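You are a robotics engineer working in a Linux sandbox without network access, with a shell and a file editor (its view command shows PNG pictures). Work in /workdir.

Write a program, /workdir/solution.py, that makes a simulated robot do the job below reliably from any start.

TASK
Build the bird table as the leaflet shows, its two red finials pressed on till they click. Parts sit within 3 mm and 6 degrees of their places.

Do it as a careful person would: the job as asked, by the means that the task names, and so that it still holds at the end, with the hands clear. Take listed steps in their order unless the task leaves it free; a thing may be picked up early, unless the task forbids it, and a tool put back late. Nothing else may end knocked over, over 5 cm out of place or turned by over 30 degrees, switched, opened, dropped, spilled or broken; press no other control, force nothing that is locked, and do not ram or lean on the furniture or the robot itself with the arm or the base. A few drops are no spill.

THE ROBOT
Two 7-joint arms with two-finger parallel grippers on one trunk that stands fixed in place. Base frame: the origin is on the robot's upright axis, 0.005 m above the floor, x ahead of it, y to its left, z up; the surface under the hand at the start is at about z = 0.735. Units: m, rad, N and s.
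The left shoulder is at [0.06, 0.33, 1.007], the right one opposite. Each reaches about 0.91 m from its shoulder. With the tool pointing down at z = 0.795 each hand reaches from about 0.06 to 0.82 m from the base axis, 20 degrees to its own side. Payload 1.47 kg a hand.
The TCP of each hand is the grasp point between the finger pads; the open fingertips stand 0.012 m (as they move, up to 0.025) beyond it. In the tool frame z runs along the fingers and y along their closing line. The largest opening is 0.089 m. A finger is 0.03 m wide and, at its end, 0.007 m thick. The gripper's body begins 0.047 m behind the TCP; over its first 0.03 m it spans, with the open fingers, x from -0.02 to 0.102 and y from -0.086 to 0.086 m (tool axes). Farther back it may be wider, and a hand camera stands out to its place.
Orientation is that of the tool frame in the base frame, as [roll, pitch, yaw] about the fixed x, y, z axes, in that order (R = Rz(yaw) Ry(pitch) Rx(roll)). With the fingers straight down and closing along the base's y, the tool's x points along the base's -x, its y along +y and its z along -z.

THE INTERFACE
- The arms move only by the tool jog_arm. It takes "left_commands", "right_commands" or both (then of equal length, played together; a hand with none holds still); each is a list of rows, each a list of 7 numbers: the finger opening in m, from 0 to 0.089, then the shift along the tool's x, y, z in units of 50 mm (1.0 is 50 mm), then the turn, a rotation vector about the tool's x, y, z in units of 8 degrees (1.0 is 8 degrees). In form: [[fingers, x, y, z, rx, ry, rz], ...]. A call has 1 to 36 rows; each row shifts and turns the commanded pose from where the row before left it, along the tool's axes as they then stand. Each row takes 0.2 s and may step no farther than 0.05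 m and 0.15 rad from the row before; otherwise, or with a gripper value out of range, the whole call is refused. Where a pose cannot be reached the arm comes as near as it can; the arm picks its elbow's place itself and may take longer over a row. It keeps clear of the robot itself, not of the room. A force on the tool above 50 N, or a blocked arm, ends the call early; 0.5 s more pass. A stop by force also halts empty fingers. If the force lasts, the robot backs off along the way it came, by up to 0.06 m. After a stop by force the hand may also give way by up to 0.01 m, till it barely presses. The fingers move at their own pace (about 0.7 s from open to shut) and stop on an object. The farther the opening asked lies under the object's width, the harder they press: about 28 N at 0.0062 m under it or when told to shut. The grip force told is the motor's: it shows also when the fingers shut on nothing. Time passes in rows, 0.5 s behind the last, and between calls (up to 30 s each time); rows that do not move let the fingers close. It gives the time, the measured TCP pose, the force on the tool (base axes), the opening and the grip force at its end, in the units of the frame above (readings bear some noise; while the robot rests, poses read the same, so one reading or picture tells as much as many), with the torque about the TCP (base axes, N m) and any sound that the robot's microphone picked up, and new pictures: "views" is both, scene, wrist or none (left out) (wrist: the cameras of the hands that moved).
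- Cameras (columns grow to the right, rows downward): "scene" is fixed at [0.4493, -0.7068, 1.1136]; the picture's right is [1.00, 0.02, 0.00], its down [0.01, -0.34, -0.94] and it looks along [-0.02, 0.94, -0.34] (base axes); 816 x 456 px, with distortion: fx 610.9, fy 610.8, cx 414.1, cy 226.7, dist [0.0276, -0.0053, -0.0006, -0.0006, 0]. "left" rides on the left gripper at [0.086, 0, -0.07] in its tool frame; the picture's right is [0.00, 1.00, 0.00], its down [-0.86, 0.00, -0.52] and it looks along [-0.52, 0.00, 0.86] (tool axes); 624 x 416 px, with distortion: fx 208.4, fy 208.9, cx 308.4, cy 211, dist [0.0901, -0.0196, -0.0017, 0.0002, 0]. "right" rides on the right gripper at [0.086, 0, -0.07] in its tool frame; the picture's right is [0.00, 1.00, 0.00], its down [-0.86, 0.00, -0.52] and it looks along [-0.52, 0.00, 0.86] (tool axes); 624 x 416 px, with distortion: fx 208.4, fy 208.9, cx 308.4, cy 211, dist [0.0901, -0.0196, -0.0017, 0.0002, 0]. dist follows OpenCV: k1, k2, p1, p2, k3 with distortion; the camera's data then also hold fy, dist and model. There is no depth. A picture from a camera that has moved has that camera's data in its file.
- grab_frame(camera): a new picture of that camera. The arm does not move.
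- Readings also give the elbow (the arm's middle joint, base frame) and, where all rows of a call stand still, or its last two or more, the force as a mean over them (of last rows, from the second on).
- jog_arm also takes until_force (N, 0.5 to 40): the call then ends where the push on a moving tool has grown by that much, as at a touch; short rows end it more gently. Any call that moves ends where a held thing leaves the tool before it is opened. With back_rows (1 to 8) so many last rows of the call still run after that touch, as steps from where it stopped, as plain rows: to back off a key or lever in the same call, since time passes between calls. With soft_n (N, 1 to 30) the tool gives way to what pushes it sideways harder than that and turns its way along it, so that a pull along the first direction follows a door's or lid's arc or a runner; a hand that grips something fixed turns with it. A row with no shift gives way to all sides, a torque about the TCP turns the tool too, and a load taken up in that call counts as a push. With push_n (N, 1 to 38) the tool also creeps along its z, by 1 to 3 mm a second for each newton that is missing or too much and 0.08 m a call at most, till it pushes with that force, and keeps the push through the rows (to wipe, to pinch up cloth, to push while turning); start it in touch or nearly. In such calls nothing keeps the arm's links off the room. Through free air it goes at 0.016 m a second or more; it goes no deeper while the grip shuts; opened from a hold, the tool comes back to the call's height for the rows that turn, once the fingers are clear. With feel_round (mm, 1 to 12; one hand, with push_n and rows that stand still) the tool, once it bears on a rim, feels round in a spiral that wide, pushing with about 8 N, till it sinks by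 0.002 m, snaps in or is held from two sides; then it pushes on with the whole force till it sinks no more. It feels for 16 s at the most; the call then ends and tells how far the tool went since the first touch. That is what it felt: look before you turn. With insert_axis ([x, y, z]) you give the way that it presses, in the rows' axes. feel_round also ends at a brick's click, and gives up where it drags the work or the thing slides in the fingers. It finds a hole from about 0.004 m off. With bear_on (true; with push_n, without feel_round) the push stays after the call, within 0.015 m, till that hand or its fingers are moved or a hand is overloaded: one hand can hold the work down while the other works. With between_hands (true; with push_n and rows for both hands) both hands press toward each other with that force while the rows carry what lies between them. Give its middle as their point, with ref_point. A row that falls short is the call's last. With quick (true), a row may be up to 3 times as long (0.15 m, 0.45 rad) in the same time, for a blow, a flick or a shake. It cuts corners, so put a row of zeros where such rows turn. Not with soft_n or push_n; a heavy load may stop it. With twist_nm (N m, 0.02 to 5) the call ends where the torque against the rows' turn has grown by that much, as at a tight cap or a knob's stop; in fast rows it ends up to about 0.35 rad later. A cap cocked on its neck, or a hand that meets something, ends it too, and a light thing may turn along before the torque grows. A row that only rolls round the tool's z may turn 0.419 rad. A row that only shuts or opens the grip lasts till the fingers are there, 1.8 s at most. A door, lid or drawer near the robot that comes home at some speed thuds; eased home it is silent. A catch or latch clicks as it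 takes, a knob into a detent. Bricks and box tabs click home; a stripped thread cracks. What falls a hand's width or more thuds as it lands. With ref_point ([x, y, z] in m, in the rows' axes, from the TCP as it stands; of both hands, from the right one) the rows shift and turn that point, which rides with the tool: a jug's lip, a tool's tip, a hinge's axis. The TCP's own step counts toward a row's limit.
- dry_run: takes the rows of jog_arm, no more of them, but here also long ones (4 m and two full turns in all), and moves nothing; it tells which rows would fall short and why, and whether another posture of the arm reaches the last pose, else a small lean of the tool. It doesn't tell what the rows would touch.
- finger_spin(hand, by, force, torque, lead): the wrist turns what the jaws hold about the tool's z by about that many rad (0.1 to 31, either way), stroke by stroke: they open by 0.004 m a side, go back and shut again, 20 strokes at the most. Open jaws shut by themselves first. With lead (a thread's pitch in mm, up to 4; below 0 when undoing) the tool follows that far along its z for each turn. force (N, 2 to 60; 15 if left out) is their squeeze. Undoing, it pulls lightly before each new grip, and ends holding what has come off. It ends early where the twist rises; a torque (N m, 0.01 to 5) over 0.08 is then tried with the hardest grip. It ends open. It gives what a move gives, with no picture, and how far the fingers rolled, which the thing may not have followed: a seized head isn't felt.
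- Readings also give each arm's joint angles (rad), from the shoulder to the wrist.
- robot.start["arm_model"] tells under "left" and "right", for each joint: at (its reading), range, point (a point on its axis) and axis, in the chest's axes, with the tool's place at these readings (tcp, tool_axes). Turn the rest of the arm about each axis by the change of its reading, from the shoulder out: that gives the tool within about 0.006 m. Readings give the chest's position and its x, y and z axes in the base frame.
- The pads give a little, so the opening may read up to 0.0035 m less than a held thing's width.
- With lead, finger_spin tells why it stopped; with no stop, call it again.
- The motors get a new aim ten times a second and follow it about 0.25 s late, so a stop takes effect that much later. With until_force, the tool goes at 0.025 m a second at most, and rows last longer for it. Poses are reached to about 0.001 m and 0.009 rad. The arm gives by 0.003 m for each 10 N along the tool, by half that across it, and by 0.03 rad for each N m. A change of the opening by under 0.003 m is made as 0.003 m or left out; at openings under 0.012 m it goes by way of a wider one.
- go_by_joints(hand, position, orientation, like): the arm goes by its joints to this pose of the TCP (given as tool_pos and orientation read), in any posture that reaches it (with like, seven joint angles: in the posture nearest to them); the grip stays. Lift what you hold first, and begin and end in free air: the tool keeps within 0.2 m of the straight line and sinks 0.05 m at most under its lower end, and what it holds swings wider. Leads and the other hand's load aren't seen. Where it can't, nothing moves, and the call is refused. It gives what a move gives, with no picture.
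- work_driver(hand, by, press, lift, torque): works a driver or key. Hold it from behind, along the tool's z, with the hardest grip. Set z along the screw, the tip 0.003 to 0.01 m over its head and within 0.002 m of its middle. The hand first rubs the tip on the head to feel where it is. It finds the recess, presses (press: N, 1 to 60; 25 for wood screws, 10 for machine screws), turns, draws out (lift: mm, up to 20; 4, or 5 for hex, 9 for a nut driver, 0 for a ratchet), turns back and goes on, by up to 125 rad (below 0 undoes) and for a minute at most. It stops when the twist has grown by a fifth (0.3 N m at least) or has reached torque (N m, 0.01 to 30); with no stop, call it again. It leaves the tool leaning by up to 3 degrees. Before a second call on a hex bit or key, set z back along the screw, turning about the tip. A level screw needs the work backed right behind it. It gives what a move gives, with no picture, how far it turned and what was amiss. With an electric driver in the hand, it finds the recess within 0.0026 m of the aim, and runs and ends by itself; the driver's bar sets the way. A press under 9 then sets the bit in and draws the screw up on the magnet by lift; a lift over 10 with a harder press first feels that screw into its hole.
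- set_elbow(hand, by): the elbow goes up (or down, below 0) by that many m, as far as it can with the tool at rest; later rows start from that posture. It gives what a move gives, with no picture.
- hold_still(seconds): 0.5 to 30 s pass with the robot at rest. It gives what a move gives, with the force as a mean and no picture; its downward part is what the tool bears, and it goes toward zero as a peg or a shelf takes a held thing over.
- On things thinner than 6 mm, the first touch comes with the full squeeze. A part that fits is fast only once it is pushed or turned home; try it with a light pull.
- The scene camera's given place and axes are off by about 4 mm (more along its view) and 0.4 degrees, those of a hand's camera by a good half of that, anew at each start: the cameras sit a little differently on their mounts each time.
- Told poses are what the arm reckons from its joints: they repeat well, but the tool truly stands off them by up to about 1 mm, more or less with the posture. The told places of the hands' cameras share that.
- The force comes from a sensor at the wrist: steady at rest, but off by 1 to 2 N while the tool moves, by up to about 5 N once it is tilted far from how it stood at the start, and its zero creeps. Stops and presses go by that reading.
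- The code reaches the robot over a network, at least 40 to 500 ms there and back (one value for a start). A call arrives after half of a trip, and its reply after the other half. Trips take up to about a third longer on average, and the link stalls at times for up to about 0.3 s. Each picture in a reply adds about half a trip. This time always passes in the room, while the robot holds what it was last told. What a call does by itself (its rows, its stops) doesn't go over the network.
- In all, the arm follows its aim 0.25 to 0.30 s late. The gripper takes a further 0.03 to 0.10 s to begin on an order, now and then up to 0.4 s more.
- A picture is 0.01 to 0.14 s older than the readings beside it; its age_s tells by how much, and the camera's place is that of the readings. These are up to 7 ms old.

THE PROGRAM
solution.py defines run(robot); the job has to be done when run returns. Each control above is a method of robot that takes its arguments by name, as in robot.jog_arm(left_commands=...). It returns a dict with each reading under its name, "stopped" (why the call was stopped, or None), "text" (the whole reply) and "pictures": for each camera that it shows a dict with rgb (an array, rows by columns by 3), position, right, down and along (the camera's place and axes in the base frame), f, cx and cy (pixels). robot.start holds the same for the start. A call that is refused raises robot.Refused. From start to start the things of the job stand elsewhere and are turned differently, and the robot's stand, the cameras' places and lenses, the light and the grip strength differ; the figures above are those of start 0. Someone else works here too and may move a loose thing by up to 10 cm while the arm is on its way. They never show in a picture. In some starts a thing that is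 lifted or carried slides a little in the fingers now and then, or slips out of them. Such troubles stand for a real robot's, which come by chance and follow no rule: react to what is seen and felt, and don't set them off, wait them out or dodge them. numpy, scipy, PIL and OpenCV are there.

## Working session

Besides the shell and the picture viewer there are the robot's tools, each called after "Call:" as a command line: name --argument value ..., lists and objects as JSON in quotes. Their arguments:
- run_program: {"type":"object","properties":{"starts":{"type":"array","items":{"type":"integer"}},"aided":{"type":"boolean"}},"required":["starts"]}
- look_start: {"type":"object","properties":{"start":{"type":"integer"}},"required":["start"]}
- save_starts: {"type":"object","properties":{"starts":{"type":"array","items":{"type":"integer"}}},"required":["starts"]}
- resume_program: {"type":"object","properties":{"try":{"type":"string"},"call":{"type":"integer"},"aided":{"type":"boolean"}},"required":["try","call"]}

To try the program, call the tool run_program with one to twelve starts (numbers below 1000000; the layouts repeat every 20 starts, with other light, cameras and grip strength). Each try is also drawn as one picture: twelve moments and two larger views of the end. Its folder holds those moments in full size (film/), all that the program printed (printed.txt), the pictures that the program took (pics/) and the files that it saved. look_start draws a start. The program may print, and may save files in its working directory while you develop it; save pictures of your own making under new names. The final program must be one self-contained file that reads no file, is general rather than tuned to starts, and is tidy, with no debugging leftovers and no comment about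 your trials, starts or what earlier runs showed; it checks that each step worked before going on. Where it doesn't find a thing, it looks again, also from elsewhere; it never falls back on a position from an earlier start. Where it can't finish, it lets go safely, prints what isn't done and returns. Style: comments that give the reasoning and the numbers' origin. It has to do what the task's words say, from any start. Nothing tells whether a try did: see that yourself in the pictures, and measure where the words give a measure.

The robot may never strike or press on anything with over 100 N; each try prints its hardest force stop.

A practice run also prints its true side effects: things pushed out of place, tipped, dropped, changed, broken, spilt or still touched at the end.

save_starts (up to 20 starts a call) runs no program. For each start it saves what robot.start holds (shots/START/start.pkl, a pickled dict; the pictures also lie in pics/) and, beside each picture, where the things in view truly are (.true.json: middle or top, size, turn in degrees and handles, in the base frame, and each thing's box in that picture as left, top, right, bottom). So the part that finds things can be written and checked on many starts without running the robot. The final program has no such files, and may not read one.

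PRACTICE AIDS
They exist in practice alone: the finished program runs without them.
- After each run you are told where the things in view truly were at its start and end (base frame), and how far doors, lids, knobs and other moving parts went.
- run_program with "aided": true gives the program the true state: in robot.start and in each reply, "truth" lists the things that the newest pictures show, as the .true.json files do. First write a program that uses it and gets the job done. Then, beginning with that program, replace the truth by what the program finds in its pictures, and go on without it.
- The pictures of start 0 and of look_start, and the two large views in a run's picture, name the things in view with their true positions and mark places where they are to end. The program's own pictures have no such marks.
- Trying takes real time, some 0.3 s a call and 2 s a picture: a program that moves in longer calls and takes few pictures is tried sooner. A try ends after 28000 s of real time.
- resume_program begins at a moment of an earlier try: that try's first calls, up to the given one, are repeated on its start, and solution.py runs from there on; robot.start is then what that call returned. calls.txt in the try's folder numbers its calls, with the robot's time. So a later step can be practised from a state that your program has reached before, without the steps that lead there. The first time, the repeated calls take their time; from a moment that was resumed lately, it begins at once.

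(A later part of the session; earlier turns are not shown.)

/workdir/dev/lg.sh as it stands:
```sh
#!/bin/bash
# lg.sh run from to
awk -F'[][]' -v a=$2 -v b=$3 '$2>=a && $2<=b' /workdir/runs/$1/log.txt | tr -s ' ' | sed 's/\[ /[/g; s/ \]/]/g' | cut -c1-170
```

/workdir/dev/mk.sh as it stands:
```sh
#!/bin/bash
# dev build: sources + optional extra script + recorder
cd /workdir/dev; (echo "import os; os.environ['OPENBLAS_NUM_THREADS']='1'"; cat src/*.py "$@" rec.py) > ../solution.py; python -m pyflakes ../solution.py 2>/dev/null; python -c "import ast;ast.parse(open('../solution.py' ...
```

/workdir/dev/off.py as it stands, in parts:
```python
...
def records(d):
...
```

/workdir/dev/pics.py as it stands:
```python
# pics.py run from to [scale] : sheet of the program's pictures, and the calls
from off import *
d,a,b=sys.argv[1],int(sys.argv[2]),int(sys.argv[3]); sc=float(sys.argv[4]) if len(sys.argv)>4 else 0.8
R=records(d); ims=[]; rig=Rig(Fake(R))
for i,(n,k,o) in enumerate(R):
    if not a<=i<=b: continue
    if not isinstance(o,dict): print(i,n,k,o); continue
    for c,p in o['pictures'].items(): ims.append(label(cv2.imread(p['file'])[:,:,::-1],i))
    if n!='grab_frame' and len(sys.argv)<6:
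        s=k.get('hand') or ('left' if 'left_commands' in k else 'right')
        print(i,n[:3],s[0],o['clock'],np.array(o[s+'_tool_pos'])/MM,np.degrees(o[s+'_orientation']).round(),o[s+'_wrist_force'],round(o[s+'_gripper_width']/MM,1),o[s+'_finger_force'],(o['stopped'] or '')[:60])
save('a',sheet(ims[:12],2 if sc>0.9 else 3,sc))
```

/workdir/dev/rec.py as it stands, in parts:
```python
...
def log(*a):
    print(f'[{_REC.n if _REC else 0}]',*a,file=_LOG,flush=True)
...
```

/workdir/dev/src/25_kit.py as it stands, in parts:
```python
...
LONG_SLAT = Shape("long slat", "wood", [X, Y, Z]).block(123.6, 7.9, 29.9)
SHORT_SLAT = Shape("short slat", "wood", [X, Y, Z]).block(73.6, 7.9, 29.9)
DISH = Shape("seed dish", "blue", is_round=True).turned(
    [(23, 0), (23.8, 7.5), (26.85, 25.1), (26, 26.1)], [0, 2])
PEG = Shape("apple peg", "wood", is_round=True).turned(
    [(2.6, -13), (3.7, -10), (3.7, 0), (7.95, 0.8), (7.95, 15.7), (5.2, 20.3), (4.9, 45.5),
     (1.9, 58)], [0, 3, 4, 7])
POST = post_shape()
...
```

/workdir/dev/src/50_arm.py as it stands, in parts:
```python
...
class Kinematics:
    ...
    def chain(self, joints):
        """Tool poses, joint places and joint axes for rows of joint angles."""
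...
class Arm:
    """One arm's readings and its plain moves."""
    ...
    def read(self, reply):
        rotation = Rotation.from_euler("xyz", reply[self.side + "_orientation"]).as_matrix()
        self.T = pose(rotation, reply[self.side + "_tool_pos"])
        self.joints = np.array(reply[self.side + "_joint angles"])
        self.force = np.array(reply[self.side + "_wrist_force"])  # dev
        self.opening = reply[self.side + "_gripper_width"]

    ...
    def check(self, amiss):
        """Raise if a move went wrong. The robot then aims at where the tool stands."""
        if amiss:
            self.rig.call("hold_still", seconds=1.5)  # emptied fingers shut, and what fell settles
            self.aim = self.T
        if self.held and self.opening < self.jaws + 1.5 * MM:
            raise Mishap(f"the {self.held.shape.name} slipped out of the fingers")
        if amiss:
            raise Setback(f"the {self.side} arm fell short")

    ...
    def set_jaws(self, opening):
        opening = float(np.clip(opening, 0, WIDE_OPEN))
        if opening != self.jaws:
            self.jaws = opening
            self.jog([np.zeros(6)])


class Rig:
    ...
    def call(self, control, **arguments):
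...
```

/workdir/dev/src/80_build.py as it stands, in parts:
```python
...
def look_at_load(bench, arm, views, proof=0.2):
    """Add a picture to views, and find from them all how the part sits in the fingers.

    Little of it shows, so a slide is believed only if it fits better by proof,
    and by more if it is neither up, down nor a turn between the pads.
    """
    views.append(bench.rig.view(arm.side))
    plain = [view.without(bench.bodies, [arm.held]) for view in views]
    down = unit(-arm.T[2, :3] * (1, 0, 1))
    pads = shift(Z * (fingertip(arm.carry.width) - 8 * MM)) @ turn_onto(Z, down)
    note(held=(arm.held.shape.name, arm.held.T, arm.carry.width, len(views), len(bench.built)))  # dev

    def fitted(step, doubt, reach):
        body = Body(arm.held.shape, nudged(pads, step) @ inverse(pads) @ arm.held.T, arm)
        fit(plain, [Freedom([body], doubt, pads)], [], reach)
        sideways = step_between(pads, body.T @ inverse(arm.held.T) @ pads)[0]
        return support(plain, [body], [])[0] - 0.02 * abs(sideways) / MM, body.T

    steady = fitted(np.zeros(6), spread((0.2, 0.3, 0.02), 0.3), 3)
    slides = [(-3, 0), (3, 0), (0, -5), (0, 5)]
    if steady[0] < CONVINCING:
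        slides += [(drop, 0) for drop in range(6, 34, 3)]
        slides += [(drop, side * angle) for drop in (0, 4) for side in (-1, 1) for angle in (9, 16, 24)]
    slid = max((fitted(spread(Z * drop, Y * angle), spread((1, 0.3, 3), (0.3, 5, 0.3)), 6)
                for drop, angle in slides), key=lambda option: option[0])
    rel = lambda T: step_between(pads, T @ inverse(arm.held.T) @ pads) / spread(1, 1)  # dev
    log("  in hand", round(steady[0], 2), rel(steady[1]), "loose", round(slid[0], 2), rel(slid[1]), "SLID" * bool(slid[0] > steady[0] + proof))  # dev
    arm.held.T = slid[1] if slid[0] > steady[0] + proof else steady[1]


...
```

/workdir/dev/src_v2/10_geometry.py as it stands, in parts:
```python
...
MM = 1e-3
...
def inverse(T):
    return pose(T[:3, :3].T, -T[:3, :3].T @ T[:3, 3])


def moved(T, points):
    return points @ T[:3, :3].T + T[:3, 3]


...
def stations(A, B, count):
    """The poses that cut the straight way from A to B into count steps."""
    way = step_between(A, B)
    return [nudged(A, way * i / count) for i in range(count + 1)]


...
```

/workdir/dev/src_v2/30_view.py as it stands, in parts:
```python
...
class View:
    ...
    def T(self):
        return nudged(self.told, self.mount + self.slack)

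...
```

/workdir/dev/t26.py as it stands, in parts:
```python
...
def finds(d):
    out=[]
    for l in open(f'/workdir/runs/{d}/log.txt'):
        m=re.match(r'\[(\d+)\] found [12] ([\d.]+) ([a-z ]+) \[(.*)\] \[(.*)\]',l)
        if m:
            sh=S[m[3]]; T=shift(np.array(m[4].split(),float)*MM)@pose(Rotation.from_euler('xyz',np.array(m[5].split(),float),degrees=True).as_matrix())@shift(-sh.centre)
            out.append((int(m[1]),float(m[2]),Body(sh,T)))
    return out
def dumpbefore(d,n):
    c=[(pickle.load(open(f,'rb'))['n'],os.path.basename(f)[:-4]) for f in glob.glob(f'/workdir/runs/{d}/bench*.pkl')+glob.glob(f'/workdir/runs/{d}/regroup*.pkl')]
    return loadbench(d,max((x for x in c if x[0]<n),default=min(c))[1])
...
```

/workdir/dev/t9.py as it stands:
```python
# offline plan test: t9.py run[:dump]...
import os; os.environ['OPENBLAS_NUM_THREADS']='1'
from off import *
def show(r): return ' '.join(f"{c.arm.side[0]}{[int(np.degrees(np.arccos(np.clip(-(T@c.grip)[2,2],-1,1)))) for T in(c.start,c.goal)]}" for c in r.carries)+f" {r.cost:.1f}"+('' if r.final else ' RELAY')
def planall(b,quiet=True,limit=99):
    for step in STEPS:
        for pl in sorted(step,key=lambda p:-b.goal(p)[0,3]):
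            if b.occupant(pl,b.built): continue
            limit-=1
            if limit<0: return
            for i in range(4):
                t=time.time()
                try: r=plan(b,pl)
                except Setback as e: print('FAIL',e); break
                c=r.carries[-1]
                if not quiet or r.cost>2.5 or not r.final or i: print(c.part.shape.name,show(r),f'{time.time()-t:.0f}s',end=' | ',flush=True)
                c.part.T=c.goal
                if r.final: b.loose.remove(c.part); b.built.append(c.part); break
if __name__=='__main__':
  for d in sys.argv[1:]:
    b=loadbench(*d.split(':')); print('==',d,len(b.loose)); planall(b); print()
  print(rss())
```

```bash
cd /workdir/dev; ./lg.sh 029_start90 0 200
```

```text
[0] PLAN long slat False 3.7 ('left', [15, 15], [2.0, 32.0, 8.0])
[5] drag True [0.05 -0.2 -0.86] [-117.28 -25.4 0.]
[7] dragged [-115.05 -25.3 -0.66] [2.8 0.2 6.6]
[18] floor [0.19 -0.26 -0.13 -0.01 -0.04 0.09] 0.71 10.3
[18] SITS long slat [0.61 0.43 0.54 0.52 0.54 0.53 0.54] 2.2 0.6 [-0.3 0.36 -0.28]
[18] SITS long slat [0.36 0.28 0.35 0.27 0.28 0.34 0.26] 2.8 2.5 [-0.46 -1.76 1.52]
[18] found 1 0.68 long slat [504.63 301.2 734.91] [91.67 -0.31 12.47] 0.68
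[18] PLAN long slat False 10.9 ('left', [1, 44], [-52.0, 24.0, 15.0]) ('right', [45, 0], [7.0, 0.0, 41.0])
[23] confirm 0.86 [0.14 -0.54 0.03] rival 0.89 1
[25] touched [-1.03 -0.8 44.2 -0.17 -0.21 -0.02] room 2.25 error 46.4
[26] SETBACK the fingers met something by the long slat
[36] floor [0.27 0.05 -0.18 -0.01 -0.07 -0.02] 0.68 10.2
[36] PLAN long slat False 11.3 ('left', [0, 44], [-11.0, 24.0, 15.0]) ('right', [45, 0], [-45.0, 0.0, 37.0])
[41] confirm 0.78 [-1.39 -0.73 0.01] rival 0.82 4
[44] touched [0.31 -0.31 -2.22 -0.16 0. -0.03] room 2.0 error -0.2
[46] confirm 0.78 [0.1 -0.19 0.5] rival 0.79 0
[47] gripped 0.1 [0.69 -0.07 -0.56 -0.2 -0.31 0.05] [0.1 -0.1 0.1]
[49] in hand 0.6 [0.31 -0.29 0. -0.01 0.28 0.13] loose 0.64 [0.31 -0.27 0.4 -0. 0.27 0.09] 
[53] in hand 0.51 [0.01 0.71 0. -0.09 0.17 -0.13] loose 0.53 [0.69 0.72 0.99 -0.1 -1.04 0.05] 
[58] in the air (np.float64(0.6499740309786463), np.float64(0.8936170212765957)) [-0.53 -0.48 -1.19 0.06 0.23 0.99]
[61] in the air (np.float64(0.6375635689982501), np.float64(1.7572533849129592)) [-0.54 -0.49 -1.05 0.34 0.57 1.09]
[62] gripped 0.0 [0.07 1.03 -0.04 0.76 0.08 -0.04] [-0.4 0.3 0.3]
[65] in hand 0.48 [0.06 0.34 0. 0. -0.04 0.05] loose 0.53 [0.14 0.42 0.83 -0.01 1.67 -0.05] 
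[69] REFUSED go_by_joints it found no way there; nothing moved
[74] in hand 0.44 [0.13 -0.05 0. -0.08 -0.03 0.24] loose 0.59 [-0.35 -0.11 1.41 -0.07 1.54 0.55] 
[76] put down [-0.37 -0.23 0.25]
[78] PLAN long slat True 0.5 ('left', [0, 0], [-0.0, 0.0, 37.0])
[84] confirm 0.77 [-0.93 -1.16 0.01] rival 0.76 1
[87] confirm 0.65 [0.17 0.34 0.38] rival 0.72 0
[88] gripped 0.0 [0.21 -0.22 -0.68 -0.19 0.19 -0.25] [0.3 -0.3 0.2]
[90] in hand 0.74 [-0.37 -0.16 -0. 0.12 -0.12 -0.04] loose 0.81 [-0.47 -0.23 2.34 -0.03 -3.08 -0.06] 
[94] in hand 0.53 [0.21 0.22 0. -0.07 -0.27 0.29] loose 0.53 [-1.28 0.21 2.47 -0.19 -1.92 0.39] 
[94] floor [-0.05 -0.6 0.32 -0.02 0.02 0.06] 0.77 2.3
[96] in hand 0.59 [0.09 0.11 0. -0.21 0.1 0.04] loose 0.59 [-0.02 0.12 0.31 -0.27 0.05 0.08] 
[96] floor [0.11 -0.05 0.05 -0.01 0.02 -0.01] 0.74 2.1
[96] mates 1 [-0.12 0.12 -0.05 -0.07 0.01 -0.01]
[98] down 3.0 [0.28 -0.13 6.58] [-0.3 -0.3 0.3]
[99] down 6.0 [0.33 -0.33 6.18] [-0.1 -0.5 0.3]
[101] down 3.0 [0.57 -0.27 5.88] [-0.3 -0.6 0.9]
[102] down 6.0 [0.61 -0.25 -0.62] [0.8 -0.3 0.9]
[102] TAPS long slat 2 -0.6
[109] floor [0.74 -0.08 0.15 -0.02 0.02 0.31] 0.65 4.9
[109] built [[0.6, 0.7, 0.6, 0.6], [1.3, 1.6, 0.9, 1.1]]
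[109] SITS long slat [0.78 0.43 0.69 0.65 0.7 0.7 0.69] 1.6 0.3 [0.27 0. 0.08]
[110] wall 202 in calls 175 cpu 28
```

```bash
cd /workdir/dev; python pics.py 029_start90 19 28 0.8; cat txt.py; python txt.py 029_start90 24 25 | cut -c1-900
```

```text
19 jog l 275.7 [413.6 390.2 923.4] [-180.  -35.  -49.] [0.2, -1.8, -0.7] 40.1 0.1 
20 jog l 276.9 [413.6 390.1 974.1] [-180.  -35.  -49.] [-0.1, -1.7, -0.2] 40.1 0.0 
21 go_ l 280.0 [454.3 287.4 973.3] [-178.   -0.   12.] [0.2, -0.2, 0.4] 40.1 0.0 
22 jog l 282.1 [454.  287.4 812.9] [-178.   -0.   12.] [0.3, -0.3, 0.6] 40.1 0.1 
24 jog l 283.2 [454.  287.4 804.2] [-178.   -0.   12.] [0.3, -0.2, 0.4] 40.1 0.0 
25 jog l 284.4 [455.4 286.7 802.7] [-178.   -0.   12.] [0.1, -0.3, 1.2] 40.1 0.3 stopped in row 3 (left hand): the force on the tool changed 
26 jog l 285.2 [454.5 287.4 813.1] [-178.   -0.   12.] [0.0, -0.4, 0.0] 40.1 0.1 
27 jog l 286.8 [453.5 287.5 893.3] [-178.   -0.   12.] [0.3, -0.3, 0.3] 40.1 0.0 
28 go_ l 289.6 [394.6 184.2 924. ] [180. -35.  60.] [0.2, 0.2, 1.2] 40.1 0.0 
from off import *
R=records(sys.argv[1])
for i in map(int,sys.argv[2:]):
    n,k,o=R[i]; print(i,n,{a:(b if 'commands' not in a else (len(b),np.sum(b,0)[1:]*[50,50,50,8,8,8])) for a,b in k.items()})
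    print(o if isinstance(o,str) else o['text'][:700]); print(' stopped:',None if isinstance(o,str) else o['stopped'])
24 jog_arm {'left_commands': (1, array([ 0.31,  0.57,  9.74, -0.02, -0.24, -0.04]))}
clock: 283.2
left_tool_pos: [0.454, 0.2874, 0.8042]
left_orientation: [-3.114, -0.004, 0.218]
left_wrist_force: [0.3, -0.2, 0.4]
left_moment: [0.03, 0.04, 0.01]
left_gripper_width: 0.0401
left_finger_force: 0.0
left_joint angles: [0.086, 0.061, 0.031, 2.505, -0.054, 0.583, 0.382]
left_elbow: [0.13, 0.3218, 1.2959]
right_tool_pos: [0.3307, -0.5504, 1.0703]
right_orientation: [3.138, 0.001, -1.569]
right_wrist_force: [0.1, -0.2, 0.0]
right_moment: [0.04, 0.01, -0.01]
right_gripper_width: 0.0888
right_finger_force: 0.0
right_joint angles: [-0.672, -0.438, -0.009, 2.166, -0.003, 1.415, 0.888]
right_elbow: [-0.0001, -0.283, 1.295]
left joints allow a turn about the tool's z of: [3.316, -2.618]
ch
 stopped: None
25 jog_arm {'left_commands': (12, array([ 0.,  0., 45.,  0.,  0.,  0.])), 'until_force': 3.0}
clock: 284.4
left_tool_pos: [0.4554, 0.2867, 0.8027]
left_orientation: [-3.11, -0.005, 0.218]
left_wrist_force: [0.1, -0.3, 1.2]
left_moment: [0.07, 0.03, 0.01]
left_gripper_width: 0.0401
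left_finger_force: 0.3
left_joint angles: [0.087, 0.068, 0.031, 2.501, -0.061, 0.579, 0.387]
left_elbow: [0.1322, 0.3218, 1.2961]
right_tool_pos: [0.3306, -0.5504, 1.0703]
right_orientation: [3.138, 0.001, -1.569]
right_wrist_force: [0.1, -0.3, 0.1]
right_moment: [0.05, 0.03, -0.01]
right_gripper_width: 0.0888
right_finger_force: 0.1
right_joint angles: [-0.672, -0.438, -0.009, 2.166, -0.003, 1.415, 0.888]
right_elbow: [-0.0001, -0.283, 1.295]
left joints allow a turn about the tool's z of: [3.491, -2.618]

 stopped: stopped in row 3 (left hand): the force on the tool changed by as much as was asked; the commanded pose now lies on the row's line, as far along as the tool got
```

View /workdir/runs/029_start90/film.png

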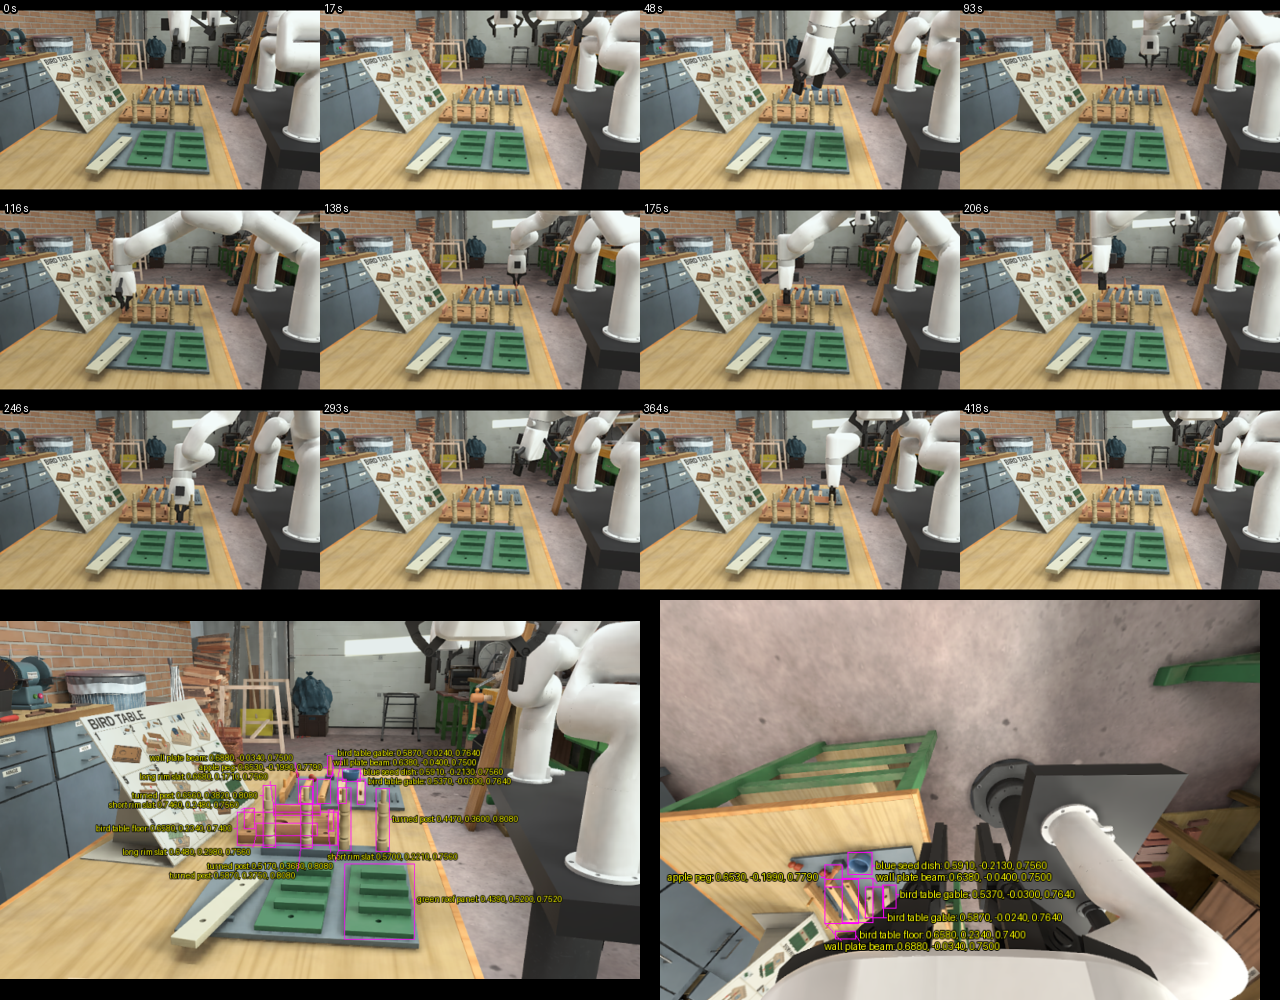

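```bash
cd /workdir/dev; grep -n "(30, -78)" src/25_kit.py; for d in ../runs/01[789]_*; do echo -n "$(basename $d | cut -c10-): "; grep SETBACK $d/log.txt | sed 's/.*SETBACK the //; s/ out of the fingers//; s/ in the fingers//; s/.*SETBACK //' | uniq -c | head -9 | tr -s ' ' | tr '\n' ';' | cut -c1-260; echo; done
```

```text
192:                               ([(0, -60), (30, -78), (42, -72), (17, -36), (0, -36)], 28)]:
62: 
64:  1 a finial has been moved;

67:  1 a finial has been moved;

70: 
72: 
73:  1 long slat slipped; 1 wall plate slipped; 1 a finial has been moved; 5 fingers missed the finial; 1 a finial has been moved; 6 fingers missed the finial; 1 a finial has been moved; 1 fingers missed the finial;

74:  10 no way was found to bring a finial to its place;

76:  1 wall plate slipped; 1 ridge cap slipped;

75:  1 a finial has been moved;

77:  3 right arm fell short; 1 gable slipped;

78:  1 short slat slipped;

79: 
80:  2 ridge cap slipped;

81:  1 wall plate finds nothing to sit on; 9 no way was found to bring a apple peg to its place;

82: 
83:  1 a roof panel has been moved;

84:  1 a roof panel has been moved; 2 ridge cap slipped; 1 finial does not go in; 1 right arm fell short; 1 finial slipped; 2 finial does not go in; 1 no way was found to bring a seed dish to its place;

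85: 
86:  1 right arm has no clear way;

87: 
88:  1 roof panel slipped;

89: 
90:  1 long slat slipped; 9 no way was found to bring the long slat to its place;

91:  1 ridge cap slipped; 9 no way was found to bring the ridge cap to its place;

92:  1 short slat slipped; 1 long slat has been moved; 1 long slat does not go in; 1 gable slipped; 2 finial slipped; 1 finial does not go in; 1 finial has slid;

93: 
94:  1 ridge beam has slid; 1 ridge cap has slid; 1 ridge cap slipped; 1 finial has been moved;

95: 
96:  2 ridge cap has been moved; 1 finial slipped;

97:  1 apple peg is no longer in its place; 9 no way was found to bring the apple peg to its place;

98:  1 long slat slipped; 1 wall plate slipped;

99: 
```

```bash
cd /workdir/dev; sed -i 's/(30, -78), (42, -72), (17, -36)/(30, -78), (44, -72), (19, -36)/' src/25_kit.py; cat > t29.py <<'E'
# where real slips happened
from t26 import *
for d in sorted(glob.glob('/workdir/runs/'+sys.argv[1])):
    d=os.path.basename(d); L=open(f'/workdir/runs/{d}/log.txt').read().split('\n'); num=lambda l:int(l[1:l.index(']')])
    if not any('slipped' in l for l in L): continue
    R=records(d)
    for i,l in enumerate(L):
        if 'slipped' in l:
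            g=num([x for x in L[:i] if 'gripped' in x][-1]); s='left' if 'left_commands' in R[g][1] else 'right'
            n=num(l); 
            while R[n][0]=='hold_still': n-=1
            b=dumpbefore(d,n); p=np.array(R[n][2][s+'_tool_pos']); p0=np.array(R[g][2][s+'_tool_pos'])
            print(d[-2:],l[l.index('the')+4:l.index(' slipped')],R[n][0][:3],'call +',n-g,'t+',round(R[n][2]['clock']-R[g][2]['clock'],1),'moved',((p-p0)/MM).round(),'rel floor',(moved(inverse(b.built[0].T),p)/MM).round())
E
python t29.py '01[789]_*'
```

```text
73 long slat jog call + 2 t+ 3.0 moved [ 0.  0. 80.] rel floor [-242. -229.  128.]
73 wall plate jog call + 2 t+ 2.3 moved [-0. -1. 37.] rel floor [ -59. -251.   77.]
76 wall plate jog call + 1 t+ 1.8 moved [-1. -1. 30.] rel floor [-126. -253.   70.]
76 ridge cap jog call + 2 t+ 3.1 moved [-1. -1. 52.] rel floor [364. 250.  91.]
77 gable jog call + 14 t+ 31.5 moved [-128.  -47.   25.] rel floor [ 73. 285.  71.]
78 short slat jog call + 2 t+ 3.2 moved [ 1. -1. 80.] rel floor [-47. 428. 128.]
80 ridge cap jog call + 1 t+ 1.3 moved [ 0.  0. 31.] rel floor [-205.  322.   71.]
80 ridge cap jog call + 1 t+ 1.5 moved [-2. -1. 29.] rel floor [-206.  320.   70.]
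84 ridge cap jog call + 2 t+ 4.0 moved [ -0.   0. 129.] rel floor [ 198. -301.  167.]
84 ridge cap jog call + 1 t+ 1.9 moved [ 1.  0. 30.] rel floor [ 198. -306.   68.]
84 finial jog call + 74 t+ 175.0 moved [ 30. -99.  33.] rel floor [-10. 218.  66.]
88 roof panel jog call + 3 t+ 3.1 moved [-0.  1. 91.] rel floor [139. 321. 140.]
90 long slat go_ call + 4 t+ 5.5 moved [200. 328. 110.] rel floor [ -0. -64. 158.]
91 ridge cap jog call + 3 t+ 5.1 moved [ -1.   0. 234.] rel floor [254. -66. 271.]
92 short slat go_ call + 4 t+ 6.1 moved [154. 370. 111.] rel floor [ 28. -15. 159.]
92 gable jog call + 3 t+ 4.0 moved [  0.  -0. 191.] rel floor [-250.   35.  236.]
92 finial jog call + 1 t+ 1.6 moved [ 0.  0. 30.] rel floor [-282.   95.   70.]
92 finial jog call + 1 t+ 1.6 moved [ 0. -0. 30.] rel floor [-272.   50.   70.]
94 ridge cap jog call + 3 t+ 3.4 moved [ 0.  0. 38.] rel floor [299. 230.  75.]
96 finial jog call + 7 t+ 9.8 moved [  0.   0. 120.] rel floor [-202. -220.  289.]
98 long slat jog call + 3 t+ 3.8 moved [ -0.   0. 110.] rel floor [ 31. 314. 158.]
98 wall plate jog call + 3 t+ 4.1 moved [ -1.   0. 144.] rel floor [-183.  211.  184.]
```

```bash
cd /workdir/dev; cat > exF.py <<'E'
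# stress test: injected drops
_N=int(os.getcwd().split('start')[-1].split('/')[0]) if 'start' in os.getcwd() else 0
_dice=np.random.default_rng(_N); _fuse=[0]
_take,_line,_swing=take,Arm.line,Arm.swing
def take(bench,carry):
    early=carry.part.shape in (SHORT_SLAT,LONG_SLAT,PEG,DISH,POST)
    p=[0.28,0.0 if early else 0.45,0.45 if early else 0.1][_N%3]
    _fuse[0]=0; _take(bench,carry)
    _fuse[0]=int(_dice.choice([1,1,2])) if _dice.random()<p else 0
def _drop(arm):
    j=arm.jaws; log('DROPPED',arm.held.shape.name,arm.T[:3,3]/MM)
    arm.set_jaws(arm.opening+8*MM); arm.rig.call('hold_still',seconds=0.5); arm.set_jaws(j); arm.check(True)
def line(arm,target,pace=25*MM):
    if arm.held and _fuse[0]:
        _fuse[0]-=1
        if not _fuse[0]:
            _line(arm,stations(arm.aim,target,10)[_dice.integers(1,11)],pace); _drop(arm)
    _line(arm,target,pace)
def swing(arm,target,joints,halvings=2):
    if arm.held and _fuse[0]:
        _fuse[0]=0; q=arm.joints+(joints-arm.joints)*_dice.uniform(0.1,1)
        _swing(arm,arm.kinematics.chain(q[None])[0][0],q); _drop(arm)
    _swing(arm,target,joints,halvings)
Arm.line,Arm.swing=line,swing
E
./mk.sh exF.py; timeout 500 python t9.py 019_start88 019_start93 018_start85 018_start84
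```

```text
== 019_start88 20
roof panel l[30, 1] 5.5 3s | ridge cap l[14, 15] 4.1 5s | finial r[29, 30] 4.2 14s | finial r[4, 3] 12.8 RELAY 52s | finial l[48, 45] 6.6 RELAY 18s | finial l[0, 0] 1.5 2s | 
== 019_start93 20
ridge cap l[0, 0] 2.6 0s | finial r[49, 45] 6.5 RELAY 15s | finial l[0, 0] 1.4 2s | finial r[48, 45] 6.4 RELAY 18s | finial l[0, 0] 1.4 1s | 
== 018_start85 20
finial l[30, 29] 4.1 8s | finial r[15, 14] 4.3 RELAY 8s | finial l[0, 0] 1.4 1s | 
== 018_start84 20
wall plate l[15, 14] 4.0 0s | roof panel l[15, 12] 3.0 0s | ridge cap l[28, 29] 5.5 RELAY 4s | ridge cap l[0, 0] 1.1 0s | finial r[50, 45] 7.7 RELAY 29s | finial l[15, 14] 2.5 3s | finial r[2, 3] 11.8 RELAY 49s | finial l[48, 45] 6.6 RELAY 20s | finial l[0, 0] 1.5 2s | 
['179', '179', '131']
```

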